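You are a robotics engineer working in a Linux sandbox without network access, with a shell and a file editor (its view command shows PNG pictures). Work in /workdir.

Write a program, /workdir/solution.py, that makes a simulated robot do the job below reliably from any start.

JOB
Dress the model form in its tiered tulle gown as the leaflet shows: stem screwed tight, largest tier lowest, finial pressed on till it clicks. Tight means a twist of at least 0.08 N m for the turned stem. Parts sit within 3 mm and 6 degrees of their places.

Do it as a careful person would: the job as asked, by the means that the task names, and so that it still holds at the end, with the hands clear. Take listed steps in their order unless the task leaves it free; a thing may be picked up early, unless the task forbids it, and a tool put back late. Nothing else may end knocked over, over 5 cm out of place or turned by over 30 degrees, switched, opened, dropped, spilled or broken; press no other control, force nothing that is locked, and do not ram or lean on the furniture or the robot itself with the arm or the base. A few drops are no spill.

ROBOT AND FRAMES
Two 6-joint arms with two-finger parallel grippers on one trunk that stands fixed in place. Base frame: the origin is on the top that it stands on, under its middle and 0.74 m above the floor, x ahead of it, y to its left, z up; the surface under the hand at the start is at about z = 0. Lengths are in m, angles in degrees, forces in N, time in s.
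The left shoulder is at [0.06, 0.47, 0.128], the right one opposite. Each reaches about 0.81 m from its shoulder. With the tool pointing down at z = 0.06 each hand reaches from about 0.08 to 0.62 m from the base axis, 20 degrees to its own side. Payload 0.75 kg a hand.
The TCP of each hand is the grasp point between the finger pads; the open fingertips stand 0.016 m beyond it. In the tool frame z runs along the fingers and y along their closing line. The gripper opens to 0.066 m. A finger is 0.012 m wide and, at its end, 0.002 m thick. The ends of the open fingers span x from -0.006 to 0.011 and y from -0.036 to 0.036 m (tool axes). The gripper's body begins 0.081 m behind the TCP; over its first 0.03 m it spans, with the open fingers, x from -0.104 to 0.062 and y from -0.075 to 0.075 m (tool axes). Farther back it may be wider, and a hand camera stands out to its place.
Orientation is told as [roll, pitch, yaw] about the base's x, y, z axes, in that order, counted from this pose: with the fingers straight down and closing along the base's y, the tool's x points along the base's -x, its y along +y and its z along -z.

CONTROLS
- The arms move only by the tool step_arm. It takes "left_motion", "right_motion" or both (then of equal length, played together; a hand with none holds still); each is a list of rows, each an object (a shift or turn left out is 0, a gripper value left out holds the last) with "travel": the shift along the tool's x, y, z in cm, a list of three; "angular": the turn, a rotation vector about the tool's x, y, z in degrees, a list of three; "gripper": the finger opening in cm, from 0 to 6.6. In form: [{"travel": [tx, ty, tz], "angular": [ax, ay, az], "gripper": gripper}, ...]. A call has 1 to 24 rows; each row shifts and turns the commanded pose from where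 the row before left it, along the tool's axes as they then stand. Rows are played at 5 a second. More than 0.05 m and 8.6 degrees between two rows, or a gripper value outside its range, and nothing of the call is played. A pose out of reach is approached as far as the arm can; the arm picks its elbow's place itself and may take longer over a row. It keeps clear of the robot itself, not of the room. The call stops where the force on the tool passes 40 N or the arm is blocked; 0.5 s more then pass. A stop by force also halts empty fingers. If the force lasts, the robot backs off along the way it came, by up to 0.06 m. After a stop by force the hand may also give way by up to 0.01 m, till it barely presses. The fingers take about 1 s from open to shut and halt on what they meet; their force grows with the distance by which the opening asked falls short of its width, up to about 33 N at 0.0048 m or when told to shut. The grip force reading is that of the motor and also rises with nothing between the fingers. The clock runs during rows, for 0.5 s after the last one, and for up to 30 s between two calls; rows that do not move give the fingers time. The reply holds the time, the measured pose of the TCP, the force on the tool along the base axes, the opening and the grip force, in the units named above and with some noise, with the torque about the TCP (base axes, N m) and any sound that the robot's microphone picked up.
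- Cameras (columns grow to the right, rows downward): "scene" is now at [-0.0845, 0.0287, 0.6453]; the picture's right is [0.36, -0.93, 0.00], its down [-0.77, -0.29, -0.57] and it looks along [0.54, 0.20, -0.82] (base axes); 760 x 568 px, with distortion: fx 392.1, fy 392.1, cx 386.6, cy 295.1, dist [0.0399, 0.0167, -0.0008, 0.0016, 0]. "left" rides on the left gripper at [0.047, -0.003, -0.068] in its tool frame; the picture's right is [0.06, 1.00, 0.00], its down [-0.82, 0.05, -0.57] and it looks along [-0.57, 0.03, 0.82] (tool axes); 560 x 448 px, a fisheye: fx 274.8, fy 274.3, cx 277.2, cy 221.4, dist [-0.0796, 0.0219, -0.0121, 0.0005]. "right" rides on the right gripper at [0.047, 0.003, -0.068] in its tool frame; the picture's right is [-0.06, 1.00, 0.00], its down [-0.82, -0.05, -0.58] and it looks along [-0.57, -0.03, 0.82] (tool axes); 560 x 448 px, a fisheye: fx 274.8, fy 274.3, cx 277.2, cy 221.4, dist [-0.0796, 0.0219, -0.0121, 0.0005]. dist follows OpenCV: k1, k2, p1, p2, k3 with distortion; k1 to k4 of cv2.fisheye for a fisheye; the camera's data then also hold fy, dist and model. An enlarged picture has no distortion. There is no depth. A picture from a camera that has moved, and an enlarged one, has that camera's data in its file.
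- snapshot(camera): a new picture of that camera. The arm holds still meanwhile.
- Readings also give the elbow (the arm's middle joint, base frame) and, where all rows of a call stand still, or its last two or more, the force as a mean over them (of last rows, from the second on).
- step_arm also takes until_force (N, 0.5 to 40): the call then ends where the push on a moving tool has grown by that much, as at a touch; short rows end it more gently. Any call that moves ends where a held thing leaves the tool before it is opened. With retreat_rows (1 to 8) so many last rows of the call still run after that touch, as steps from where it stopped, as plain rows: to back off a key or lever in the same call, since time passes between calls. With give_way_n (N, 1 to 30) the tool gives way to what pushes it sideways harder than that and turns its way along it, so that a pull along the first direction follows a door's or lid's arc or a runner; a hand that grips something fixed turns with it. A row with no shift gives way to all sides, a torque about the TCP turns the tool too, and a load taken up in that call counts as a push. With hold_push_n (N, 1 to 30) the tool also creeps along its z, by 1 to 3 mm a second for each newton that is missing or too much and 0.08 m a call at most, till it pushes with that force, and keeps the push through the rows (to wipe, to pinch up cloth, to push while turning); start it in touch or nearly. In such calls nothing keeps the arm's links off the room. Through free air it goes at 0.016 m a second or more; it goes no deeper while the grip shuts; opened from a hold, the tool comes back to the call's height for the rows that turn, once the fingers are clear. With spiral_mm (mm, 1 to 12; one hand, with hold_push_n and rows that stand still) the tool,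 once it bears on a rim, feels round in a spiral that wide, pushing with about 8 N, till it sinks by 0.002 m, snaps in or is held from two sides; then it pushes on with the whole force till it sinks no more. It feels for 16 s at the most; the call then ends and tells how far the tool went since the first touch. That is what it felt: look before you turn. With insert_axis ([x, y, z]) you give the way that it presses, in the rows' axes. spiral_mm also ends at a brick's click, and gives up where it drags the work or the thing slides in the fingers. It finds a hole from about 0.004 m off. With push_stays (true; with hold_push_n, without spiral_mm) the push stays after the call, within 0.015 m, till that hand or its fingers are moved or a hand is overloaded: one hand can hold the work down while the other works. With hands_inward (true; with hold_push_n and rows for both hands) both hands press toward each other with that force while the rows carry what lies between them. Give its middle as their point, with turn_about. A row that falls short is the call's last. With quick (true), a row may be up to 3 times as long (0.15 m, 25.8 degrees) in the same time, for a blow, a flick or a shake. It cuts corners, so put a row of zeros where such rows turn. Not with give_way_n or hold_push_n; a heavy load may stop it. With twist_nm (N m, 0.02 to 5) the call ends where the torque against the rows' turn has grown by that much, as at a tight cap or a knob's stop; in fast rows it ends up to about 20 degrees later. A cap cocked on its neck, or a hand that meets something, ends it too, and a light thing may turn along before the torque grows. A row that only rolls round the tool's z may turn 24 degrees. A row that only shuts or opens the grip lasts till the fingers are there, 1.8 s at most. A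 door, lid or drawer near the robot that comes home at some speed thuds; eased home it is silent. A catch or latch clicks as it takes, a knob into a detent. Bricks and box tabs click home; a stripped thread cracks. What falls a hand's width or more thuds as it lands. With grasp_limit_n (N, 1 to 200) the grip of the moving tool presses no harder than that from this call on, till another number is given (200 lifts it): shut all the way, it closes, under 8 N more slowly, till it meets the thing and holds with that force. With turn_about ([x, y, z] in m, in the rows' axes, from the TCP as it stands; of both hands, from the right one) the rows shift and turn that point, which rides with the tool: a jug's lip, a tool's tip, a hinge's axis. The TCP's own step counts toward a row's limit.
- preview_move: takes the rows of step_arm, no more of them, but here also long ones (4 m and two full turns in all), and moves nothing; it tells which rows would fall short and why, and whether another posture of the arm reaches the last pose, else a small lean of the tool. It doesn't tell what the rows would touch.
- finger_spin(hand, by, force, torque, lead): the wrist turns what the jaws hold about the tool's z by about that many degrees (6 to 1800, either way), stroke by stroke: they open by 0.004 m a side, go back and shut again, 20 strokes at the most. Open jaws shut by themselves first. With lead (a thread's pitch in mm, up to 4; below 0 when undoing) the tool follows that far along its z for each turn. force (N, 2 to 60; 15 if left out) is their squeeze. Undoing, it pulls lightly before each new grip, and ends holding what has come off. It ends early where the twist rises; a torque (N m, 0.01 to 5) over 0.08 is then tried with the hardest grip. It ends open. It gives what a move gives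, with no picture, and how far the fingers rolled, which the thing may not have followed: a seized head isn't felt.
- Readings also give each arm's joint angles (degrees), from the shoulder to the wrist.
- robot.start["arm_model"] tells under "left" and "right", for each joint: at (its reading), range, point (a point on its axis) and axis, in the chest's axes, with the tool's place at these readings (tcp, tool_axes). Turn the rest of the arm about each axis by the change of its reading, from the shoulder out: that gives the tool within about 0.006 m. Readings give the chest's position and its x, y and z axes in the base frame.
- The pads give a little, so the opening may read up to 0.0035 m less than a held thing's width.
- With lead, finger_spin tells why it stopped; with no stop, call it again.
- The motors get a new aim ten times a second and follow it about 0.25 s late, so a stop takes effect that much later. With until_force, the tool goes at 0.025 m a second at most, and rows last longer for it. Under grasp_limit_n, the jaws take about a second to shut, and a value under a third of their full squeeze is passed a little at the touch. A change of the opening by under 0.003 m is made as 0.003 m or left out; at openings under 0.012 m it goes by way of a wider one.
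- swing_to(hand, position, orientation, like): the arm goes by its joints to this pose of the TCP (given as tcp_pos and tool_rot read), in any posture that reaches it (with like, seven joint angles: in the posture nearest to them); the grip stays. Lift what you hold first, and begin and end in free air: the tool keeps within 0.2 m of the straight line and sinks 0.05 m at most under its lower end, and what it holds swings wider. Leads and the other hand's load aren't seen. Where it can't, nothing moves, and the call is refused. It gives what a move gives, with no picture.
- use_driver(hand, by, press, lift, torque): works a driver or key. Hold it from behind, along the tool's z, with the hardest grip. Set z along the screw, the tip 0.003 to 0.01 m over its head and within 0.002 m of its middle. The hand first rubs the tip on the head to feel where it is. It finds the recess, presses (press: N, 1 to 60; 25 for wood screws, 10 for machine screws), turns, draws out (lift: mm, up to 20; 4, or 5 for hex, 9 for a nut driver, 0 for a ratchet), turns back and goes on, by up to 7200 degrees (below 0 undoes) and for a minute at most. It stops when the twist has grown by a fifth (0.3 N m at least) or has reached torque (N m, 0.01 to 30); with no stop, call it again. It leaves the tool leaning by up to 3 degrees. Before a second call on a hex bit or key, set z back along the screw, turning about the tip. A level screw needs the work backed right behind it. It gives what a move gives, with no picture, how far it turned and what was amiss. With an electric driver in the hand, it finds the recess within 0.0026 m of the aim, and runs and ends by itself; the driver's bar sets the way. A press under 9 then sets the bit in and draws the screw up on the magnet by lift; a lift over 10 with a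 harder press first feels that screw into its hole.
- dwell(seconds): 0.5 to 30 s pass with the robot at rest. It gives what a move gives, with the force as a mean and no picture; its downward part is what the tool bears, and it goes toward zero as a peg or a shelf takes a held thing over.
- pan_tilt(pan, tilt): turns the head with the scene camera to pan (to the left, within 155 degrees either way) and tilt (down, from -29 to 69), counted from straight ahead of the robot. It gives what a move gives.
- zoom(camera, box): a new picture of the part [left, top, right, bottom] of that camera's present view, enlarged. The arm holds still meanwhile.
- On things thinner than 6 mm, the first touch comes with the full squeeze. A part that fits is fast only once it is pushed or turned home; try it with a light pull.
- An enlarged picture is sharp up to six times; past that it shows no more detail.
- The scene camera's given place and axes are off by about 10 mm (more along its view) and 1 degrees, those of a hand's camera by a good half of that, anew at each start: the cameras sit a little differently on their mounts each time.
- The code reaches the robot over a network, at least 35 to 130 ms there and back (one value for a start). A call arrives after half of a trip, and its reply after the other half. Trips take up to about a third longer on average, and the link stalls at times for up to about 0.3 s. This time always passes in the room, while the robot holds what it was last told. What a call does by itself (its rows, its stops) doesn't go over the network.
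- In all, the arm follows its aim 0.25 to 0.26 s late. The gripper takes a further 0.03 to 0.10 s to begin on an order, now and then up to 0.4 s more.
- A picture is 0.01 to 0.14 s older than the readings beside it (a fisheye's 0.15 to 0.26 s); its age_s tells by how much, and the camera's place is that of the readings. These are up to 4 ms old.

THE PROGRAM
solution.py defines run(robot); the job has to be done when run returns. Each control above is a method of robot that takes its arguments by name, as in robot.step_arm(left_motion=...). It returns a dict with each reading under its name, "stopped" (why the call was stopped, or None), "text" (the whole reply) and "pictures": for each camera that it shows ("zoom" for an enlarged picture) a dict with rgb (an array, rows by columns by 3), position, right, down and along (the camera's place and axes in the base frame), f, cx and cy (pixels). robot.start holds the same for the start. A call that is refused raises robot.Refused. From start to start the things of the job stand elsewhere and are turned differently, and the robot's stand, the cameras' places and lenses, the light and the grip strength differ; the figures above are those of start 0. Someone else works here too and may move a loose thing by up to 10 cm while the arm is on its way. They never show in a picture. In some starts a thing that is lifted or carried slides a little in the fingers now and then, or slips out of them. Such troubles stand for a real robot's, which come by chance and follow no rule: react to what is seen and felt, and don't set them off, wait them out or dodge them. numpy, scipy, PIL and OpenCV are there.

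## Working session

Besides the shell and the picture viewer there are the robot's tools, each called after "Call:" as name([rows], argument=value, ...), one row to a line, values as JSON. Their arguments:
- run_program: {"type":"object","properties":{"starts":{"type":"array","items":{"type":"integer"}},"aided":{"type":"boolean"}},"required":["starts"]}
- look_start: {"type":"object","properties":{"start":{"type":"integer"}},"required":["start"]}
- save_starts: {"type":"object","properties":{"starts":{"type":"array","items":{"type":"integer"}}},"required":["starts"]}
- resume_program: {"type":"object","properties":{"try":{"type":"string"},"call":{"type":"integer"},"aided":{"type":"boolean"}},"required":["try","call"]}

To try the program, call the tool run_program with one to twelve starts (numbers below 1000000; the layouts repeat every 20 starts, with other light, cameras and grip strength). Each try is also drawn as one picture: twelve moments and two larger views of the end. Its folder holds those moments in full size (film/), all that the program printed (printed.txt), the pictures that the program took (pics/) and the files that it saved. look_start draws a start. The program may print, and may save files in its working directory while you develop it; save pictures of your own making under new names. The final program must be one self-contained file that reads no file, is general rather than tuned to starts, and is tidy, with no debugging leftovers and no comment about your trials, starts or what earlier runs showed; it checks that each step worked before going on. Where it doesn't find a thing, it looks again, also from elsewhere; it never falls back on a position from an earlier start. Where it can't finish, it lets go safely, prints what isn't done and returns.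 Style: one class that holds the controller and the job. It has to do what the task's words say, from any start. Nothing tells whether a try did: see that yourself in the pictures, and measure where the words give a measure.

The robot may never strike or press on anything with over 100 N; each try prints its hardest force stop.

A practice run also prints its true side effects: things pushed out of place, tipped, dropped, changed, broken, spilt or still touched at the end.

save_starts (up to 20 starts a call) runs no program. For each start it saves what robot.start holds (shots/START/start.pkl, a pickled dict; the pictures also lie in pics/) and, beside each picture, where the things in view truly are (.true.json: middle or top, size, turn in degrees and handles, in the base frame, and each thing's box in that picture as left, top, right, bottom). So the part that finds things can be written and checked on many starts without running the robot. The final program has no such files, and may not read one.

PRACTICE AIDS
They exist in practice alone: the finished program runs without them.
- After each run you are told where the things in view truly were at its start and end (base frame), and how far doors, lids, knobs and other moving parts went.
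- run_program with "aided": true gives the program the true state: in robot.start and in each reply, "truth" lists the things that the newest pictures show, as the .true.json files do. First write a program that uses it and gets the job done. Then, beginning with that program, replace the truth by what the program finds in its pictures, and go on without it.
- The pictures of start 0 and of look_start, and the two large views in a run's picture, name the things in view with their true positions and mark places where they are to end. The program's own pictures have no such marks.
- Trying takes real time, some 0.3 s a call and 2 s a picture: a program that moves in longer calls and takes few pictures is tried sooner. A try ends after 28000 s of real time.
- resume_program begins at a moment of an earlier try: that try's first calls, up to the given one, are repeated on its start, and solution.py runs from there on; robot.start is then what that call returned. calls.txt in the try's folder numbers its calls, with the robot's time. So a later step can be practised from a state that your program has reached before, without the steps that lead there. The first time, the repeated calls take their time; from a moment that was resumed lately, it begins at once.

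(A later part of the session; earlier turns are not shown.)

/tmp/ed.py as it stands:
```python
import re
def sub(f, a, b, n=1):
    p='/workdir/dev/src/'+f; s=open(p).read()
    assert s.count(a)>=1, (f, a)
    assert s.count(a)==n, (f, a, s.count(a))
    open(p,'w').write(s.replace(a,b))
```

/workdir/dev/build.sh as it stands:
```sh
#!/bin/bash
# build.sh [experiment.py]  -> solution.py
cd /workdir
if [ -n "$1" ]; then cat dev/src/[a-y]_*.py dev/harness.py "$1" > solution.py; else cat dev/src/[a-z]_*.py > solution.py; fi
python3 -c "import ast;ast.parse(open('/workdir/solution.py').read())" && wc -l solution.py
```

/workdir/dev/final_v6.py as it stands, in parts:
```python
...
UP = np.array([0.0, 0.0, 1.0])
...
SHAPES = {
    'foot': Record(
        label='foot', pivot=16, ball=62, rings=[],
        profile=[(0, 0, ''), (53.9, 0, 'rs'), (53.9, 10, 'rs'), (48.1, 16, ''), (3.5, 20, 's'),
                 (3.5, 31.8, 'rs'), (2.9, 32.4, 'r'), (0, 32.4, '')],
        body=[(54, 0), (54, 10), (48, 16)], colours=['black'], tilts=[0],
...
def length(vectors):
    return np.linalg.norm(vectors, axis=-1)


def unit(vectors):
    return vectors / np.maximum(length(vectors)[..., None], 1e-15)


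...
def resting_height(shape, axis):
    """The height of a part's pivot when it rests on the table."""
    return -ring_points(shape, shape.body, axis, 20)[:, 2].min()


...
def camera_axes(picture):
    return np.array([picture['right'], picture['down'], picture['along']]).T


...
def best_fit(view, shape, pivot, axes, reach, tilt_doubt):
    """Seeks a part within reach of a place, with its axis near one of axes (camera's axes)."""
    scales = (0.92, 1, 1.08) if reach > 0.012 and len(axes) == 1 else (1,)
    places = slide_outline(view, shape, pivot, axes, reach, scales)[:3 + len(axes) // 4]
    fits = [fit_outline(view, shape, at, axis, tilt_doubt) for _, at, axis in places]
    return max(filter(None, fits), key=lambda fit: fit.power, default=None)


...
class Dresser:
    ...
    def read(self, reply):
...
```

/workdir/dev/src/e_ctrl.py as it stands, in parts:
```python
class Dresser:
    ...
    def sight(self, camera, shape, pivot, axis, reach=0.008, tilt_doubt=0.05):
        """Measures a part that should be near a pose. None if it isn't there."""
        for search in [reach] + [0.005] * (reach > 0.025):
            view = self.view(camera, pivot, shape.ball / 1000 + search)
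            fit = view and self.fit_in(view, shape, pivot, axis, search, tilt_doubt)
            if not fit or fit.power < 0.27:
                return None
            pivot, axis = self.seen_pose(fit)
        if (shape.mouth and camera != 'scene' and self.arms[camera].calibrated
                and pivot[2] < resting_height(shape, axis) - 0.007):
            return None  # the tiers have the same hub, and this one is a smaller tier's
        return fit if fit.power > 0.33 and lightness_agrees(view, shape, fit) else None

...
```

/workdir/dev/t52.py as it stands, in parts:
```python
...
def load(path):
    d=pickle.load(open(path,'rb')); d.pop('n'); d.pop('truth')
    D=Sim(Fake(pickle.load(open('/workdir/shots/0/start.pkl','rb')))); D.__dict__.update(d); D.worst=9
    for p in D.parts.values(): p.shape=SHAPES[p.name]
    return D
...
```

```bash
cd /workdir; cmp solution.py dev/final_v6.py && echo same; R=runs/082_start290; awk '{printf "%s", ($4=="zoom"?"Z":($4=="step_arm"?".":($4=="preview_move"?"":substr($4,1,1))))}' $R/calls.txt | fold -w 200 | head; python3 - <<'EOF'
import os,cv2,numpy as np,glob,json
R='/workdir/runs/082_start290'
fs=sorted(glob.glob(R+'/pics/*_zoom.png'),key=lambda f:int(os.path.basename(f).split('_')[0]))
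hand=[f for f in fs if json.load(open(f[:-3]+'json'))['position'][2]<0.5]
print(len(fs),len(hand))
ims=[]
for f in hand[:80]:
    j=json.load(open(f[:-3]+'json'))
    im=cv2.resize((255*(cv2.imread(f)/255.)**0.7).astype('u1'),(190,152)); cv2.putText(im,os.path.basename(f).split('_')[0],(3,14),0,0.5,(0,255,255),1); ims.append(im)
while len(ims)%10: ims.append(ims[0]*0)
cv2.imwrite('/tmp/m290.png',np.vstack([np.hstack(ims[i:i+10]) for i in range(0,len(ims),10)]))
EOF
```

```text
same
...psZZZZZZZZZZZZZZZZZZ.ZZ.ZZ.Z.ZZ..Z.Z.Z.ZZ.ZZ..ZZZ.ZZ.ZZ.ZZZZ.Zd..Z.ZZ.ZZZZZZZ.ZZ..Z..ds.ZZZZZZZZZ.ZZ.Z.ZZ..Z..ds..ZZZZZZZZZ.ZZ...Zd...Z.ZZ.ZZZZZZZ.ZZ.Z.ZZ..Z..ds..ZZZZZZZZZ.ZZ..Z.......Z..Z....Zd..
Z.ZZ.ZZZZZZZZZZ.Zd..Z.ZZ.ZZZZZZZ.ZZ.Z.ZZ.ZZ.Z......Z.Z.....Z.Zd..Z.ZZ.ZZZZZZZZZZZ.Zd..Z.ZZ.ZZZZZZZZ.ZZ.Z.ZZ.ZZ.ZZ.Zd..Z.ZZ.ZZZZZZZZ.ZZ.Z.ZZ.ZZ.ZZ.ZZ.Zd..Z.ZZ.ZZZZZZZZ.ZZ.Z....Z.Z....Z..Z....Z.Z....Z.Z
........Z.Z....Z.Z......Z.Z.....Z.Z......Z.Z....Zd.d243 118
```

View /workdir/runs/082_start290/film.png

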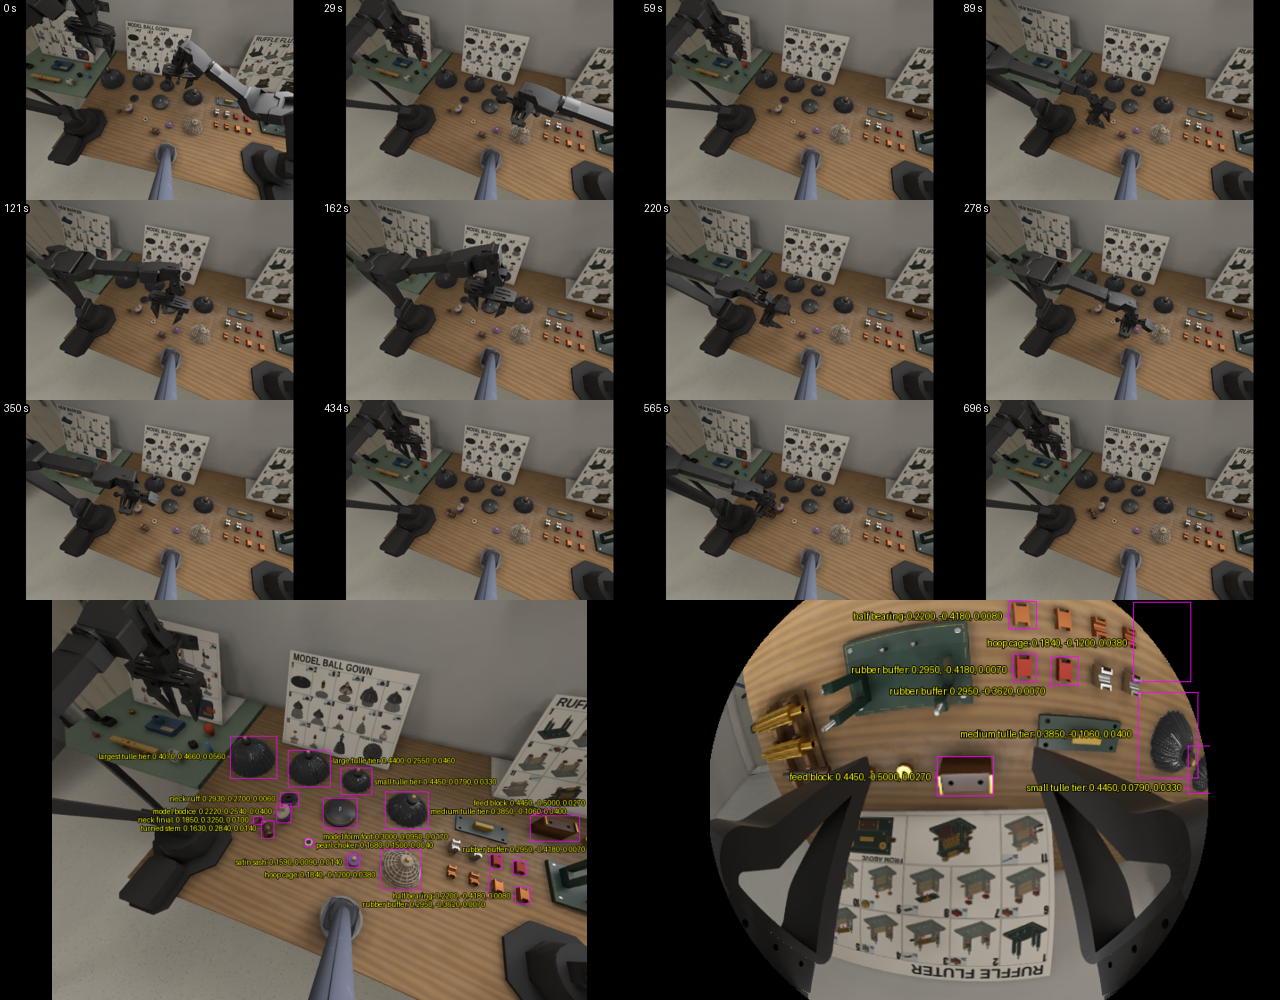

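View /tmp/m290.png

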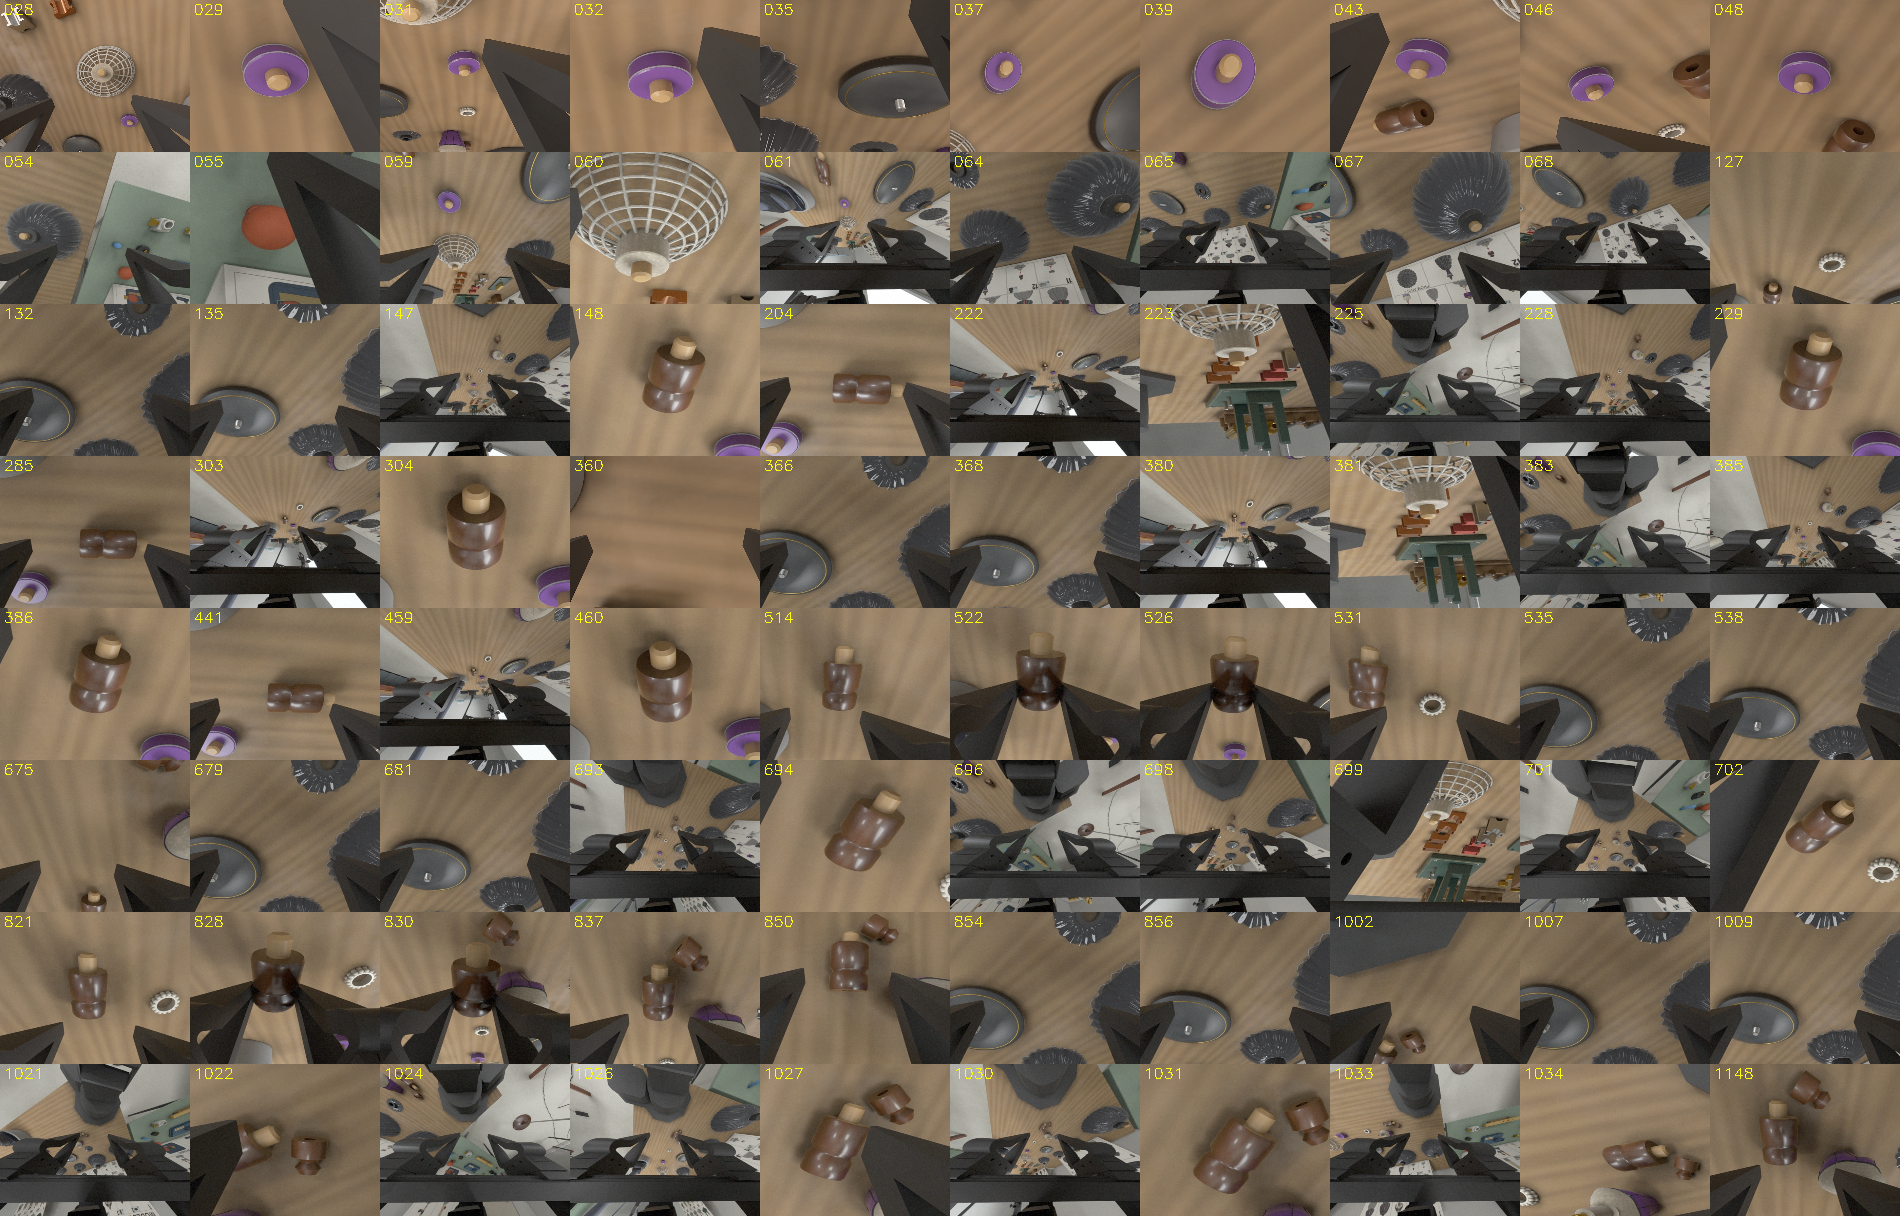

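```bash
cd /workdir; cat > /tmp/p290.py <<'EOF'
import os,cv2,numpy as np,glob,json,sys,re
exec(open('/workdir/dev/final_v6.py').read())
np.set_printoptions(suppress=True)
R='/workdir/runs/082_start290'; sh=SHAPES['cage']; print('rest',{n:round(1000*float(resting_height(SHAPES[n],UP))) for n in SHAPES if SHAPES[n].mouth})
for n,reach in (('028',0.06),('029',0.005)):
    f=f'{R}/pics/{n}_zoom.png'; j=json.load(open(f[:-3]+'json')); rgb=cv2.imread(f)[...,::-1].copy()
    v=Record(place=np.array(j['position']),axes=camera_axes(j),f=j['f'],centre=np.array([j['cx'],j['cy']]),rgb=rgb,blurred={},fields={},size=np.array(rgb.shape[1::-1]),tone=np.log(rgb+np.float32(25)))
    if n=='028': p=np.array([0.184,-0.12,resting_height(sh,UP)]); mid=np.r_[(v.size/2-v.centre)/v.f,1]; p=v.place+v.axes@unit(mid)*length(p-v.place)
    fit=best_fit(v,sh,(p-v.place)@v.axes,UP[None]@v.axes,reach,0.1)
    print(n,np.round(1000*p),'->',fit and (round(fit.power,2),np.round(1000*(v.place+v.axes@fit.pivot)))); p=v.place+v.axes@fit.pivot
rows=[]
for f in glob.glob('/workdir/runs/0[4-7]*/dev.log'):
    L=open(f).read().split('\n'); end=[i for i,l in enumerate(L) if ' errors left' in l]
    if len(end)<2: continue
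    for i,l in enumerate(L[:end[1]]):
        m=re.search(r'fit (left|right) (cage|largest|large|medium|small) r(5|20) pw ([\d.]+) at \[(.*?)\]',l)
        if m and float(m[4])>0.33: rows.append((float(m[5].split()[2])-1000*float(resting_height(SHAPES[m[2]],UP)),m[2],f.split('/')[3],float(m[4])))
rows.sort(); d=np.array([r[0] for r in rows]); print(len(d),np.percentile(d,[0.5,1,5,50,95,99.5]).round(1)); print([(round(r[0]),*r[1:]) for r in rows[:14]]); print([(round(r[0]),*r[1:]) for r in rows[-4:]])
EOF
OMP_NUM_THREADS=1 python3 /tmp/p290.py
```

```text
rest {'cage': 60, 'largest': 98, 'large': 78, 'medium': 65, 'small': 51}
028 [ 187. -132.   60.] -> (np.float32(0.6), array([ 176., -133.,   63.]))
029 [ 176. -133.   63.] -> None
Traceback (most recent call last):
  File "/tmp/p290.py", line 10, in <module>
    print(n,np.round(1000*p),'->',fit and (round(fit.power,2),np.round(1000*(v.place+v.axes@fit.pivot)))); p=v.place+v.axes@fit.pivot
                                                                                                                            ^^^^^^^^^
AttributeError: 'NoneType' object has no attribute 'pivot'
```

```bash
cd /workdir; python3 - <<'EOF'
s=open('/tmp/p290.py').read()
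a=s.index("for n,reach in"); b=s.index("rows=[]")
s=s[:a]+'''for n,reach in (('028',0.06),('029',0.005),('031',0.045),('032',0.005)):
    f=f'{R}/pics/{n}_zoom.png'; j=json.load(open(f[:-3]+'json')); rgb=cv2.imread(f)[...,::-1].copy()
    v=Record(place=np.array(j['position']),axes=camera_axes(j),f=j['f'],centre=np.array([j['cx'],j['cy']]),rgb=rgb,blurred={},fields={},size=np.array(rgb.shape[1::-1]),tone=np.log(rgb+np.float32(25)))
    ray=v.axes@unit(np.r_[(v.size/2-v.centre)/v.f,1])
    for name in ('cage','medium','small'):
      sh=SHAPES[name]
      for z in ([resting_height(sh,UP)] if reach>0.01 else [0.06,0.04,0.02]):
        p=v.place+ray*(z-v.place[2])/ray[2]
        fit=best_fit(v,sh,(p-v.place)@v.axes,UP[None]@v.axes,reach,0.1)
        print(n,name,np.round(1000*p),'->',fit and (round(float(fit.power),2),np.round(1000*(v.place+v.axes@fit.pivot))))
'''+s[b:]
open('/tmp/p290.py','w').write(s)
EOF
OMP_NUM_THREADS=1 python3 /tmp/p290.py
```

```text
rest {'cage': 60, 'largest': 98, 'large': 78, 'medium': 65, 'small': 51}
028 cage [ 187. -132.   60.] -> (0.6, array([ 176., -133.,   63.]))
028 medium [ 187. -131.   65.] -> (0.57, array([ 176., -133.,   67.]))
028 small [ 187. -132.   51.] -> (0.57, array([ 176., -133.,   67.]))
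029 cage [154. -24.  60.] -> (0.27, array([155., -19.,  44.]))
029 cage [151. -13.  40.] -> (0.44, array([154., -11.,  30.]))
029 cage [148.  -2.  20.] -> (0.45, array([154., -11.,  29.]))
029 medium [154. -24.  60.] -> (0.23, array([155., -18.,  43.]))
029 medium [151. -13.  40.] -> (0.47, array([154.,  -8.,  26.]))
029 medium [148.  -2.  20.] -> (0.48, array([154.,  -8.,  26.]))
029 small [154. -24.  60.] -> (0.23, array([155., -20.,  48.]))
029 small [151. -13.  40.] -> (0.47, array([154.,  -8.,  26.]))
029 small [148.  -2.  20.] -> (0.48, array([154.,  -8.,  26.]))
031 cage [153. -37.  60.] -> (0.52, array([159., -18.,  23.]))
031 medium [153. -43.  65.] -> (0.47, array([159., -10.,  18.]))
031 small [152. -26.  51.] -> (0.5, array([159.,  -9.,  17.]))
032 cage [157. -59.  60.] -> (0.17, array([159., -46.,  44.]))
032 cage [157. -38.  40.] -> (0.4, array([159., -18.,  23.]))
032 cage [156. -17.  20.] -> (0.37, array([159., -16.,  21.]))
032 medium [157. -59.  60.] -> (0.15, array([163., -50.,  56.]))
032 medium [157. -38.  40.] -> (0.38, array([159., -12.,  20.]))
032 medium [156. -17.  20.] -> (0.39, array([159., -12.,  20.]))
032 small [157. -59.  60.] -> (0.15, array([159., -48.,  48.]))
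032 small [157. -38.  40.] -> (0.38, array([159., -12.,  20.]))
032 small [156. -17.  20.] -> (0.39, array([159., -12.,  20.]))
1815 [-11.7  -9.9  -3.7  -0.2   3.2  11.3]
[(-21, 'cage', '062_start303', 0.5), (-20, 'cage', '040_start87', 0.56), (-16, 'largest', '059_start190', 0.56), (-16, 'cage', '048_start162', 0.51), (-15, 'medium', '041_start110', 0.58), (-14, 'cage', '059_start187', 0.52), (-13, 'small', '052_start178', 0.64), (-13, 'small', '045_start138', 0.61), (-12, 'cage', '048_start153', 0.47), (-12, 'large', '048_start161', 0.57), (-12, 'medium', '041_start115', 0.54), (-12, 'large', '040_start83', 0.57), (-11, 'cage', '076_start253', 0.47), (-11, 'cage', '049_start166', 0.55)]
[(12, 'cage', '059_start188', 0.48), (13, 'cage', '049_start167', 0.53), (13, 'large', '052_start182', 0.56), (14, 'medium', '040_start99', 0.5)]
```

```bash
cd /workdir; python3 - <<'EOF'
exec(open('/tmp/ed.py').read())
sub('e_ctrl.py', """        if (shape.mouth and camera != 'scene' and self.arms[camera].calibrated
                and pivot[2] < resting_height(shape, axis) - 0.007):
            return None  # the tiers have the same hub, and this one is a smaller tier's
""", """        if shape.mouth and camera != 'scene':
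            slack = 0.007 if self.arms[camera].calibrated else 0.025
            if pivot[2] < resting_height(shape, axis) - slack:
                return None  # skirts and sash have like hubs, and this one is a lower part's
""", 1)
EOF
dev/build.sh; awk 'length>100' solution.py; cp solution.py dev/final_v7.py; diff dev/final_v6.py solution.py
```

```text
1834 solution.py
824,826c824,827
<         if (shape.mouth and camera != 'scene' and self.arms[camera].calibrated
<                 and pivot[2] < resting_height(shape, axis) - 0.007):
<             return None  # the tiers have the same hub, and this one is a smaller tier's
---
>         if shape.mouth and camera != 'scene':
>             slack = 0.007 if self.arms[camera].calibrated else 0.025
>             if pivot[2] < resting_height(shape, axis) - slack:
>                 return None  # skirts and sash have like hubs, and this one is a lower part's
```

Call:
run_program(starts=[290,321,322,323,324,325])

```text
start 290: the program ran to its end; ended at 743 s after 738 calls; force stops 0; side effects: none; picture: runs/083_start290/film.png
truly, at the start (base frame, m): model form foot middle [0.3, 0.095, 0.017], turned -90.0 degrees; hoop cage middle [0.184, -0.12, 0.038], turned 45.0 degrees; largest tulle tier middle [0.407, 0.466, 0.056], turned 72.0 degrees; large tulle tier middle [0.44, 0.255, 0.046], turned 90.0 degrees; medium tulle tier middle [0.385, -0.106, 0.04], turned -101.0 degrees; small tulle tier middle [0.445, 0.079, 0.033], turned 34.0 degrees; satin sash middle [0.159, 0.009, 0.014], turned 179.0 degrees; model bodice middle [0.201, 0.265, 0.04], turned 164.0 degrees; neck ruff middle [0.293, 0.27, 0.006], turned -167.0 degrees; pearl choker middle [0.163, 0.155, 0.004], turned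 90.0 degrees; turned stem middle [0.104, 0.083, 0.014], turned 177.0 degrees; neck finial middle [0.183, 0.323, 0.01], turned -37.0 degrees; double bearing middle [0.295, -0.25, 0.015], turned -90.0 degrees; half bearing middle [0.22, -0.25, 0.008], turned -90.0 degrees; double bearing middle [0.295, -0.306, 0.015], turned -90.0 degrees; half bearing middle [0.22, -0.306, 0.008], turned -90.0 degrees
truly, at the end (base frame, m): model form foot middle [0.301, 0.093, 0.017], turned -90.0 degrees; hoop cage middle [0.302, 0.093, 0.058], turned 65.0 degrees; largest tulle tier middle [0.302, 0.092, 0.062], turned 11.0 degrees; large tulle tier middle [0.302, 0.092, 0.094], turned 50.0 degrees; medium tulle tier middle [0.302, 0.092, 0.123], turned -102.0 degrees; small tulle tier middle [0.302, 0.092, 0.152], turned 63.0 degrees; satin sash middle [0.302, 0.092, 0.186], turned 179.0 degrees; model bodice middle [0.302, 0.093, 0.228], turned 165.0 degrees; neck ruff middle [0.302, 0.092, 0.246], turned 153.0 degrees; pearl choker middle [0.302, 0.092, 0.255], turned 140.0 degrees; turned stem middle [0.301, 0.093, 0.046], turned 153.0 degrees; neck finial middle [0.302, 0.092, 0.273], turned 118.0 degrees; rubber buffer middle [0.295, -0.418, 0.007], turned -90.0 degrees; feed block middle [0.445, -0.5, 0.027], turned -90.0 degrees; half bearing middle [0.22, -0.418, 0.008], turned -90.0 degrees; rubber buffer middle [0.295, -0.362, 0.007], turned -90.0 degrees
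The form is dressed.

start 321: the program ran to its end; ended at 810 s after 668 calls; force stops 0; side effects: none; picture: runs/083_start321/film.png
truly, at the start (base frame, m): model form foot middle [0.241, 0.108, 0.017], turned 173.0 degrees; hoop cage middle [0.136, -0.07, 0.038], turned -27.0 degrees; largest tulle tier middle [0.435, 0.428, 0.056], turned 90.0 degrees; large tulle tier middle [0.429, 0.243, 0.046], turned 82.0 degrees; medium tulle tier middle [0.416, -0.099, 0.04], turned 28.0 degrees; small tulle tier middle [0.384, 0.067, 0.033], turned 76.0 degrees; satin sash middle [0.213, 0.243, 0.014], turned 139.0 degrees; model bodice middle [0.102, 0.139, 0.04], turned -157.0 degrees; neck ruff middle [0.273, 0.328, 0.006], turned -10.0 degrees; pearl choker middle [0.293, 0.219, 0.004], turned 167.0 degrees; turned stem middle [0.099, 0.232, 0.014], turned 59.0 degrees; neck finial middle [0.275, 0.442, 0.01], turned 143.0 degrees; feed block middle [0.445, -0.5, 0.027], turned -90.0 degrees; rubber buffer middle [0.295, -0.418, 0.007], turned -90.0 degrees; thumb nut middle [0.445, -0.595, 0.008], turned 90.0 degrees; fluter yoke middle [0.39, -0.325, 0.014], turned -90.0 degrees
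truly, at the end (base frame, m): model form foot middle [0.242, 0.106, 0.017], turned 172.0 degrees; hoop cage middle [0.242, 0.106, 0.058], turned -38.0 degrees; largest tulle tier middle [0.242, 0.106, 0.062], turned 39.0 degrees; large tulle tier middle [0.242, 0.106, 0.094], turned 52.0 degrees; medium tulle tier middle [0.242, 0.107, 0.123], turned 48.0 degrees; small tulle tier middle [0.242, 0.107, 0.152], turned 55.0 degrees; satin sash middle [0.242, 0.107, 0.186], turned 148.0 degrees; model bodice middle [0.24, 0.107, 0.228], turned -117.0 degrees; neck ruff middle [0.242, 0.107, 0.246], turned -39.0 degrees; pearl choker middle [0.242, 0.106, 0.255], turned -22.0 degrees; turned stem middle [0.242, 0.106, 0.046], turned 85.0 degrees; neck finial middle [0.242, 0.106, 0.273], turned 108.0 degrees; rubber buffer middle [0.295, -0.418, 0.007], turned -90.0 degrees; feed block middle [0.445, -0.5, 0.027], turned -90.0 degrees; half bearing middle [0.22, -0.418, 0.008], turned -90.0 degrees; rubber buffer middle [0.295, -0.362, 0.007], turned -90.0 degrees
The form is dressed.

start 322: the program ran to its end; ended at 817 s after 818 calls; force stops 0; side effects: none; picture: runs/083_start322/film.png
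truly, at the start (base frame, m): model form foot middle [0.196, 0.177, 0.017], turned -154.0 degrees; hoop cage middle [0.318, -0.026, 0.038], turned -122.0 degrees; largest tulle tier middle [0.411, 0.437, 0.056], turned 90.0 degrees; large tulle tier middle [0.44, 0.255, 0.046], turned 90.0 degrees; medium tulle tier middle [0.514, -0.116, 0.04], turned -170.0 degrees; small tulle tier middle [0.465, 0.08, 0.033], turned 90.0 degrees; satin sash middle [0.312, 0.149, 0.014], turned 130.0 degrees; model bodice middle [0.255, 0.498, 0.04], turned 170.0 degrees; neck ruff middle [0.065, 0.335, 0.006], turned 69.0 degrees; pearl choker middle [0.093, 0.077, 0.004], turned -96.0 degrees; turned stem middle [0.258, 0.325, 0.014], turned 68.0 degrees; neck finial middle [0.264, 0.425, 0.01], turned -85.0 degrees; feed block middle [0.445, -0.5, 0.027], turned -90.0 degrees; rubber buffer middle [0.295, -0.418, 0.007], turned -90.0 degrees; thumb nut middle [0.445, -0.595, 0.008], turned 90.0 degrees; fluter yoke middle [0.39, -0.325, 0.014], turned -90.0 degrees
truly, at the end (base frame, m): model form foot middle [0.197, 0.175, 0.017], turned -155.0 degrees; hoop cage middle [0.197, 0.175, 0.058], turned -132.0 degrees; largest tulle tier middle [0.197, 0.175, 0.062], turned 30.0 degrees; large tulle tier middle [0.197, 0.175, 0.094], turned 50.0 degrees; medium tulle tier middle [0.197, 0.175, 0.123], turned -160.0 degrees; small tulle tier middle [0.197, 0.175, 0.152], turned 70.0 degrees; satin sash middle [0.197, 0.175, 0.186], turned 79.0 degrees; model bodice middle [0.198, 0.175, 0.228], turned 91.0 degrees; neck ruff middle [0.197, 0.176, 0.246], turned 122.0 degrees; pearl choker middle [0.197, 0.176, 0.255], turned 173.0 degrees; turned stem middle [0.197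, 0.175, 0.046], turned 130.0 degrees; neck finial middle [0.197, 0.175, 0.273], turned 108.0 degrees; rubber buffer middle [0.295, -0.418, 0.007], turned -90.0 degrees; feed block middle [0.445, -0.5, 0.027], turned -90.0 degrees; half bearing middle [0.22, -0.418, 0.008], turned -90.0 degrees; rubber buffer middle [0.295, -0.362, 0.007], turned -90.0 degrees
Setback: the left arm does not reach
The form is dressed.

start 323: the program ran to its end; ended at 805 s after 806 calls; force stops 0; side effects: none; picture: runs/083_start323/film.png
truly, at the start (base frame, m): model form foot middle [0.273, 0.075, 0.017], turned -2.0 degrees; hoop cage middle [0.269, -0.127, 0.038], turned -45.0 degrees; largest tulle tier middle [0.386, 0.451, 0.056], turned 89.0 degrees; large tulle tier middle [0.44, 0.255, 0.046], turned 90.0 degrees; medium tulle tier middle [0.47, -0.157, 0.04], turned 106.0 degrees; small tulle tier middle [0.413, 0.036, 0.033], turned 65.0 degrees; satin sash middle [0.189, 0.306, 0.014], turned -99.0 degrees; model bodice middle [0.247, 0.428, 0.04], turned -16.0 degrees; neck ruff middle [0.294, 0.269, 0.006], turned -112.0 degrees; pearl choker middle [0.153, 0.047, 0.004], turned -27.0 degrees; turned stem middle [0.316, 0.188, 0.014], turned -135.0 degrees; neck finial middle [0.209, 0.246, 0.01], turned -149.0 degrees; feed block middle [0.445, -0.5, 0.027], turned -90.0 degrees; rubber buffer middle [0.295, -0.418, 0.007], turned -90.0 degrees; thumb nut middle [0.445, -0.595, 0.008], turned 90.0 degrees; fluter yoke middle [0.39, -0.325, 0.014], turned -90.0 degrees
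truly, at the end (base frame, m): model form foot middle [0.274, 0.075, 0.017], turned -2.0 degrees; hoop cage middle [0.274, 0.074, 0.058], turned -35.0 degrees; largest tulle tier middle [0.274, 0.074, 0.062], turned 30.0 degrees; large tulle tier middle [0.273, 0.074, 0.094], turned 62.0 degrees; medium tulle tier middle [0.273, 0.074, 0.123], turned 139.0 degrees; small tulle tier middle [0.273, 0.074, 0.152], turned 44.0 degrees; satin sash middle [0.274, 0.074, 0.186], turned -128.0 degrees; model bodice middle [0.273, 0.073, 0.228], turned -65.0 degrees; neck ruff middle [0.274, 0.074, 0.246], turned -100.0 degrees; pearl choker middle [0.274, 0.074, 0.255], turned -96.0 degrees; turned stem middle [0.274, 0.075, 0.046], turned -41.0 degrees; neck finial middle [0.274, 0.074, 0.273], turned 125.0 degrees; rubber buffer middle [0.295, -0.418, 0.007], turned -90.0 degrees; feed block middle [0.445, -0.5, 0.027], turned -90.0 degrees; half bearing middle [0.22, -0.418, 0.008], turned -90.0 degrees; rubber buffer middle [0.295, -0.362, 0.007], turned -90.0 degrees
Setback: the left arm stopped: stopped in row 6 (left hand): the held thing left the tool; the commanded pose is now the measured one
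The form is dressed.

start 324: the program ran to its end; ended at 750 s after 722 calls; force stops 0; side effects: none; picture: runs/083_start324/film.png
truly, at the start (base frame, m): model form foot middle [0.317, 0.054, 0.017], turned -115.0 degrees; hoop cage middle [0.153, 0.089, 0.038], turned -87.0 degrees; largest tulle tier middle [0.436, 0.455, 0.056], turned 88.0 degrees; large tulle tier middle [0.396, 0.231, 0.046], turned 84.0 degrees; medium tulle tier middle [0.316, -0.138, 0.04], turned 108.0 degrees; small tulle tier middle [0.456, 0.08, 0.033], turned 88.0 degrees; satin sash middle [0.208, 0.203, 0.014], turned 132.0 degrees; model bodice middle [0.271, 0.381, 0.04], turned 176.0 degrees; neck ruff middle [0.092, 0.283, 0.006], turned 114.0 degrees; pearl choker middle [0.271, 0.284, 0.004], turned -110.0 degrees; turned stem middle [0.189, 0.314, 0.014], turned -19.0 degrees; neck finial middle [0.284, 0.467, 0.01], turned 63.0 degrees; chalk cartridge middle [0.395, 0.635, 0.022], turned 90.0 degrees; double bearing middle [0.295, -0.25, 0.015], turned -90.0 degrees; half bearing middle [0.22, -0.25, 0.008], turned -90.0 degrees; puffer ball middle [0.475, 0.685, 0.025], turned 90.0 degrees
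truly, at the end (base frame, m): model form foot middle [0.317, 0.053, 0.017], turned -116.0 degrees; hoop cage middle [0.318, 0.053, 0.058], turned -67.0 degrees; largest tulle tier middle [0.318, 0.053, 0.062], turned 27.0 degrees; large tulle tier middle [0.318, 0.053, 0.094], turned 64.0 degrees; medium tulle tier middle [0.318, 0.053, 0.123], turned 116.0 degrees; small tulle tier middle [0.317, 0.053, 0.152], turned 109.0 degrees; satin sash middle [0.318, 0.053, 0.186], turned 132.0 degrees; model bodice middle [0.318, 0.055, 0.228], turned 136.0 degrees; neck ruff middle [0.318, 0.054, 0.246], turned 133.0 degrees; pearl choker middle [0.317, 0.054, 0.255], turned -130.0 degrees; turned stem middle [0.317, 0.053, 0.046], turned -32.0 degrees; neck finial middle [0.318, 0.054, 0.273], turned 90.0 degrees; rubber buffer middle [0.295, -0.418, 0.007], turned -90.0 degrees; half bearing middle [0.22, -0.418, 0.008], turned -90.0 degrees; feed block middle [0.445, -0.5, 0.027], turned -90.0 degrees; rubber buffer middle [0.295, -0.362, 0.007], turned -90.0 degrees
The form is dressed.

start 325: the program ran to its end; ended at 828 s after 850 calls; force stops 0; side effects: none; picture: runs/083_start325/film.png
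truly, at the start (base frame, m): model form foot middle [0.079, 0.225, 0.017], turned -90.0 degrees; hoop cage middle [0.192, -0.08, 0.038], turned -75.0 degrees; largest tulle tier middle [0.38, 0.464, 0.056], turned -88.0 degrees; large tulle tier middle [0.411, 0.279, 0.046], turned 89.0 degrees; medium tulle tier middle [0.464, -0.151, 0.04], turned 177.0 degrees; small tulle tier middle [0.439, 0.001, 0.033], turned 100.0 degrees; satin sash middle [0.389, 0.124, 0.014], turned 155.0 degrees; model bodice middle [0.223, 0.093, 0.04], turned -15.0 degrees; neck ruff middle [0.244, 0.179, 0.006], turned -29.0 degrees; pearl choker middle [0.328, -0.012, 0.004], turned -69.0 degrees; turned stem middle [0.179, 0.271, 0.014], turned -128.0 degrees; neck finial middle [0.305, 0.091, 0.01], turned 175.0 degrees; feed block middle [0.445, -0.5, 0.027], turned -90.0 degrees; rubber buffer middle [0.295, -0.418, 0.007], turned -90.0 degrees; thumb nut middle [0.445, -0.595, 0.008], turned 90.0 degrees; fluter yoke middle [0.39, -0.325, 0.014], turned -90.0 degrees
truly, at the end (base frame, m): largest tulle tier middle [0.08, 0.223, 0.062], turned -168.0 degrees; large tulle tier middle [0.08, 0.223, 0.094], turned 39.0 degrees; medium tulle tier middle [0.079, 0.223, 0.123], turned -163.0 degrees; small tulle tier middle [0.079, 0.223, 0.152], turned 71.0 degrees; satin sash middle [0.08, 0.223, 0.186], turned 115.0 degrees; model bodice middle [0.079, 0.222, 0.228], turned -34.0 degrees; neck ruff middle [0.08, 0.224, 0.246], turned -78.0 degrees; pearl choker middle [0.08, 0.224, 0.255], turned -88.0 degrees; turned stem middle [0.079, 0.223, 0.046], turned 159.0 degrees; neck finial middle [0.079, 0.223, 0.273], turned 115.0 degrees; rubber buffer middle [0.295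, -0.418, 0.007], turned -90.0 degrees; half bearing middle [0.22, -0.418, 0.008], turned -90.0 degrees; feed block middle [0.445, -0.5, 0.027], turned -90.0 degrees; rubber buffer middle [0.295, -0.362, 0.007], turned -90.0 degrees; half bearing middle [0.22, -0.362, 0.008], turned -90.0 degrees; double bearing middle [0.295, -0.306, 0.015], turned -90.0 degrees
The form is dressed.
```

Call:
run_program(starts=[326,327,328,329,330])

```text
start 326: the program ran to its end; ended at 914 s after 1045 calls; force stops 0; side effects: none; picture: runs/084_start326/film.png
truly, at the start (base frame, m): model form foot middle [0.271, 0.069, 0.017], turned -67.0 degrees; hoop cage middle [0.202, -0.149, 0.038], turned 5.0 degrees; largest tulle tier middle [0.43, 0.44, 0.056], turned 90.0 degrees; large tulle tier middle [0.44, 0.255, 0.046], turned 90.0 degrees; medium tulle tier middle [0.422, -0.152, 0.04], turned 94.0 degrees; small tulle tier middle [0.458, 0.095, 0.033], turned 85.0 degrees; satin sash middle [0.267, 0.19, 0.014], turned -121.0 degrees; model bodice middle [0.225, 0.279, 0.04], turned 168.0 degrees; neck ruff middle [0.287, 0.475, 0.006], turned -22.0 degrees; pearl choker middle [0.405, -0.009, 0.004], turned 13.0 degrees; turned stem middle [0.1, 0.15, 0.014], turned -97.0 degrees; neck finial middle [0.047, 0.341, 0.01], turned -177.0 degrees; double bearing middle [0.295, -0.25, 0.015], turned -90.0 degrees; gown leaflet middle [0.629, 0.195, 0.133], turned -90.0 degrees; half bearing middle [0.22, -0.25, 0.008], turned -90.0 degrees; double bearing middle [0.295, -0.306, 0.015], turned -90.0 degrees
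truly, at the end (base frame, m): model form foot middle [0.271, 0.066, 0.017], turned -69.0 degrees; largest tulle tier middle [0.271, 0.066, 0.062], turned 33.0 degrees; large tulle tier middle [0.271, 0.066, 0.094], turned 50.0 degrees; medium tulle tier middle [0.272, 0.066, 0.123], turned 94.0 degrees; small tulle tier middle [0.271, 0.066, 0.152], turned 115.0 degrees; satin sash middle [0.271, 0.066, 0.186], turned 80.0 degrees; model bodice middle [0.271, 0.067, 0.228], turned 158.0 degrees; neck ruff middle [0.271, 0.066, 0.246], turned -132.0 degrees; pearl choker middle [0.27, 0.066, 0.255], turned 63.0 degrees; neck finial middle [0.271, 0.066, 0.273], turned 149.0 degrees; rubber buffer middle [0.295, -0.418, 0.007], turned -90.0 degrees; feed block middle [0.445, -0.5, 0.027], turned -90.0 degrees; half bearing middle [0.22, -0.418, 0.008], turned -90.0 degrees; rubber buffer middle [0.295, -0.362, 0.007], turned -90.0 degrees; half bearing middle [0.22, -0.362, 0.008], turned -90.0 degrees; double bearing middle [0.295, -0.306, 0.015], turned -90.0 degrees
Setback: the right arm stopped: stopped in row 6 (right hand): the held thing left the tool; the commanded pose is now the measured one
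Setback: the left arm stopped: stopped in row 10 (left hand): the held thing left the tool; the commanded pose is now the measured one
The form is dressed.

start 327: the program ran to its end; ended at 892 s after 1010 calls; force stops 0; side effects: none; picture: runs/084_start327/film.png
truly, at the start (base frame, m): model form foot middle [0.231, -0.031, 0.017], turned 171.0 degrees; hoop cage middle [0.23, -0.161, 0.038], turned 90.0 degrees; largest tulle tier middle [0.409, 0.449, 0.056], turned 94.0 degrees; large tulle tier middle [0.389, 0.25, 0.046], turned 94.0 degrees; medium tulle tier middle [0.415, -0.111, 0.04], turned -160.0 degrees; small tulle tier middle [0.425, 0.054, 0.033], turned 91.0 degrees; satin sash middle [0.262, 0.353, 0.014], turned -18.0 degrees; model bodice middle [0.145, 0.13, 0.04], turned -177.0 degrees; neck ruff middle [0.131, 0.35, 0.006], turned 12.0 degrees; pearl choker middle [0.25, 0.13, 0.004], turned 36.0 degrees; turned stem middle [0.213, 0.274, 0.014], turned 95.0 degrees; neck finial middle [0.266, 0.493, 0.01], turned -165.0 degrees; feed block middle [0.445, -0.5, 0.027], turned -90.0 degrees; rubber buffer middle [0.295, -0.418, 0.007], turned -90.0 degrees; thumb nut middle [0.445, -0.595, 0.008], turned 90.0 degrees; fluter yoke middle [0.39, -0.325, 0.014], turned -90.0 degrees
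truly, at the end (base frame, m): model form foot middle [0.232, -0.03, 0.017], turned 171.0 degrees; largest tulle tier middle [0.232, -0.031, 0.062], turned 34.0 degrees; large tulle tier middle [0.232, -0.031, 0.094], turned 63.0 degrees; medium tulle tier middle [0.232, -0.031, 0.123], turned -140.0 degrees; small tulle tier middle [0.232, -0.031, 0.152], turned 64.0 degrees; satin sash middle [0.231, -0.031, 0.186], turned -59.0 degrees; model bodice middle [0.232, -0.03, 0.228], turned 138.0 degrees; neck ruff middle [0.232, -0.03, 0.246], turned 132.0 degrees; pearl choker middle [0.232, -0.031, 0.255], turned 102.0 degrees; turned stem middle [0.232, -0.03, 0.046], turned -111.0 degrees; neck finial middle [0.231, -0.031, 0.273], turned 98.0 degrees; rubber buffer middle [0.295, -0.418, 0.007], turned -90.0 degrees; feed block middle [0.445, -0.5, 0.027], turned -90.0 degrees; half bearing middle [0.22, -0.418, 0.008], turned -90.0 degrees; rubber buffer middle [0.295, -0.362, 0.007], turned -90.0 degrees; half bearing middle [0.22, -0.362, 0.008], turned -90.0 degrees
The form is dressed.

start 328: the program ran to its end; ended at 843 s after 1163 calls; force stops 0; side effects: none; picture: runs/084_start328/film.png
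truly, at the start (base frame, m): model form foot middle [0.31, 0.155, 0.017], turned -97.0 degrees; hoop cage middle [0.139, -0.038, 0.038], turned 38.0 degrees; largest tulle tier middle [0.398, 0.557, 0.056], turned 93.0 degrees; large tulle tier middle [0.399, 0.328, 0.046], turned 87.0 degrees; medium tulle tier middle [0.402, -0.017, 0.04], turned 34.0 degrees; small tulle tier middle [0.455, 0.164, 0.033], turned 94.0 degrees; satin sash middle [0.119, 0.198, 0.014], turned 166.0 degrees; model bodice middle [0.164, 0.59, 0.04], turned -4.0 degrees; neck ruff middle [0.197, 0.42, 0.006], turned 50.0 degrees; pearl choker middle [0.205, 0.095, 0.004], turned -58.0 degrees; turned stem middle [0.186, 0.285, 0.014], turned -76.0 degrees; neck finial middle [0.262, 0.261, 0.01], turned 79.0 degrees; double bearing middle [0.295, -0.15, 0.015], turned -90.0 degrees; half bearing middle [0.22, -0.15, 0.008], turned -90.0 degrees; double bearing middle [0.295, -0.206, 0.015], turned -90.0 degrees; half bearing middle [0.22, -0.206, 0.008], turned -90.0 degrees
truly, at the end (base frame, m): model form foot middle [0.31, 0.154, 0.017], turned -97.0 degrees; largest tulle tier middle [0.31, 0.154, 0.062], turned 23.0 degrees; large tulle tier middle [0.311, 0.154, 0.094], turned 57.0 degrees; medium tulle tier middle [0.31, 0.154, 0.123], turned 24.0 degrees; small tulle tier middle [0.31, 0.154, 0.152], turned 135.0 degrees; satin sash middle [0.31, 0.154, 0.186], turned -91.0 degrees; model bodice middle [0.309, 0.154, 0.228], turned -104.0 degrees; neck ruff middle [0.31, 0.154, 0.246], turned 90.0 degrees; pearl choker middle [0.311, 0.154, 0.255], turned 93.0 degrees; turned stem middle [0.31, 0.154, 0.046], turned -98.0 degrees; neck finial middle [0.311, 0.154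, 0.273], turned 131.0 degrees; thumb nut middle [0.445, -0.495, 0.008], turned 90.0 degrees; feed block middle [0.445, -0.4, 0.027], turned -90.0 degrees; thumb nut middle [0.445, -0.56, 0.008], turned 90.0 degrees; plain roller middle [0.365, -0.695, 0.045], turned -90.0 degrees; rubber buffer middle [0.295, -0.318, 0.007], turned -90.0 degrees
Setback: the satin sash is not where it was
The form is dressed.

start 329: the program ran to its end; ended at 823 s after 808 calls; force stops 0; side effects: none; picture: runs/084_start329/film.png
truly, at the start (base frame, m): model form foot middle [0.327, 0.033, 0.017], turned -60.0 degrees; hoop cage middle [0.138, -0.095, 0.038], turned -51.0 degrees; largest tulle tier middle [0.42, 0.467, 0.056], turned -179.0 degrees; large tulle tier middle [0.406, 0.266, 0.046], turned 88.0 degrees; medium tulle tier middle [0.466, -0.168, 0.04], turned -174.0 degrees; small tulle tier middle [0.465, 0.08, 0.033], turned 90.0 degrees; satin sash middle [0.204, 0.209, 0.014], turned 142.0 degrees; model bodice middle [0.165, 0.049, 0.04], turned -38.0 degrees; neck ruff middle [0.26, 0.425, 0.006], turned 114.0 degrees; pearl choker middle [0.282, -0.161, 0.004], turned -129.0 degrees; turned stem middle [0.336, 0.138, 0.014], turned -94.0 degrees; neck finial middle [0.132, 0.214, 0.01], turned -148.0 degrees; gown leaflet middle [0.638, 0.175, 0.133], turned -90.0 degrees; double bearing middle [0.295, -0.25, 0.015], turned -90.0 degrees; half bearing middle [0.22, -0.25, 0.008], turned -90.0 degrees; double bearing middle [0.295, -0.306, 0.015], turned -90.0 degrees
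truly, at the end (base frame, m): model form foot middle [0.328, 0.032, 0.017], turned -60.0 degrees; largest tulle tier middle [0.327, 0.032, 0.062], turned 139.0 degrees; large tulle tier middle [0.327, 0.032, 0.094], turned 66.0 degrees; medium tulle tier middle [0.327, 0.032, 0.123], turned -154.0 degrees; small tulle tier middle [0.328, 0.032, 0.152], turned 110.0 degrees; satin sash middle [0.328, 0.031, 0.186], turned 132.0 degrees; model bodice middle [0.328, 0.03, 0.228], turned -18.0 degrees; neck ruff middle [0.328, 0.031, 0.246], turned -176.0 degrees; pearl choker middle [0.328, 0.031, 0.255], turned 76.0 degrees; turned stem middle [0.328, 0.032, 0.046], turned 25.0 degrees; neck finial middle [0.328, 0.031, 0.273], turned 131.0 degrees; rubber buffer middle [0.295, -0.418, 0.007], turned -90.0 degrees; feed block middle [0.445, -0.5, 0.027], turned -90.0 degrees; half bearing middle [0.22, -0.418, 0.008], turned -90.0 degrees; rubber buffer middle [0.295, -0.362, 0.007], turned -90.0 degrees; half bearing middle [0.22, -0.362, 0.008], turned -90.0 degrees
Setback: the left arm stopped: stopped in row 4 (left hand): the held thing left the tool; the commanded pose is now the measured one
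The form is dressed.

start 330: the program ran to its end; ended at 776 s after 825 calls; force stops 0; side effects: none; picture: runs/084_start330/film.png
truly, at the start (base frame, m): model form foot middle [0.3, 0.095, 0.017], turned -90.0 degrees; hoop cage middle [0.184, -0.12, 0.038], turned 45.0 degrees; largest tulle tier middle [0.407, 0.466, 0.056], turned 72.0 degrees; large tulle tier middle [0.44, 0.255, 0.046], turned 90.0 degrees; medium tulle tier middle [0.385, -0.106, 0.04], turned -101.0 degrees; small tulle tier middle [0.445, 0.079, 0.033], turned 34.0 degrees; satin sash middle [0.159, 0.009, 0.014], turned 179.0 degrees; model bodice middle [0.201, 0.265, 0.04], turned 164.0 degrees; neck ruff middle [0.293, 0.27, 0.006], turned -167.0 degrees; pearl choker middle [0.163, 0.155, 0.004], turned 90.0 degrees; turned stem middle [0.104, 0.083, 0.014], turned 177.0 degrees; neck finial middle [0.183, 0.323, 0.01], turned -37.0 degrees; feed block middle [0.445, -0.5, 0.027], turned -90.0 degrees; rubber buffer middle [0.295, -0.418, 0.007], turned -90.0 degrees; thumb nut middle [0.445, -0.595, 0.008], turned 90.0 degrees; fluter yoke middle [0.39, -0.325, 0.014], turned -90.0 degrees
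truly, at the end (base frame, m): model form foot middle [0.3, 0.094, 0.017], turned -90.0 degrees; largest tulle tier middle [0.301, 0.094, 0.062], turned 12.0 degrees; large tulle tier middle [0.301, 0.094, 0.094], turned 49.0 degrees; medium tulle tier middle [0.301, 0.094, 0.123], turned -102.0 degrees; small tulle tier middle [0.3, 0.094, 0.152], turned 64.0 degrees; satin sash middle [0.3, 0.094, 0.186], turned 179.0 degrees; model bodice middle [0.301, 0.095, 0.228], turned 164.0 degrees; neck ruff middle [0.301, 0.095, 0.246], turned 143.0 degrees; pearl choker middle [0.3, 0.095, 0.255], turned 141.0 degrees; turned stem middle [0.3, 0.094, 0.046], turned -177.0 degrees; neck finial middle [0.3, 0.094, 0.273], turned 130.0 degrees; rubber buffer middle [0.295, -0.418, 0.007], turned -90.0 degrees; feed block middle [0.445, -0.5, 0.027], turned -90.0 degrees; half bearing middle [0.22, -0.418, 0.008], turned -90.0 degrees; rubber buffer middle [0.295, -0.362, 0.007], turned -90.0 degrees; half bearing middle [0.22, -0.362, 0.008], turned -90.0 degrees
The form is dressed.
```

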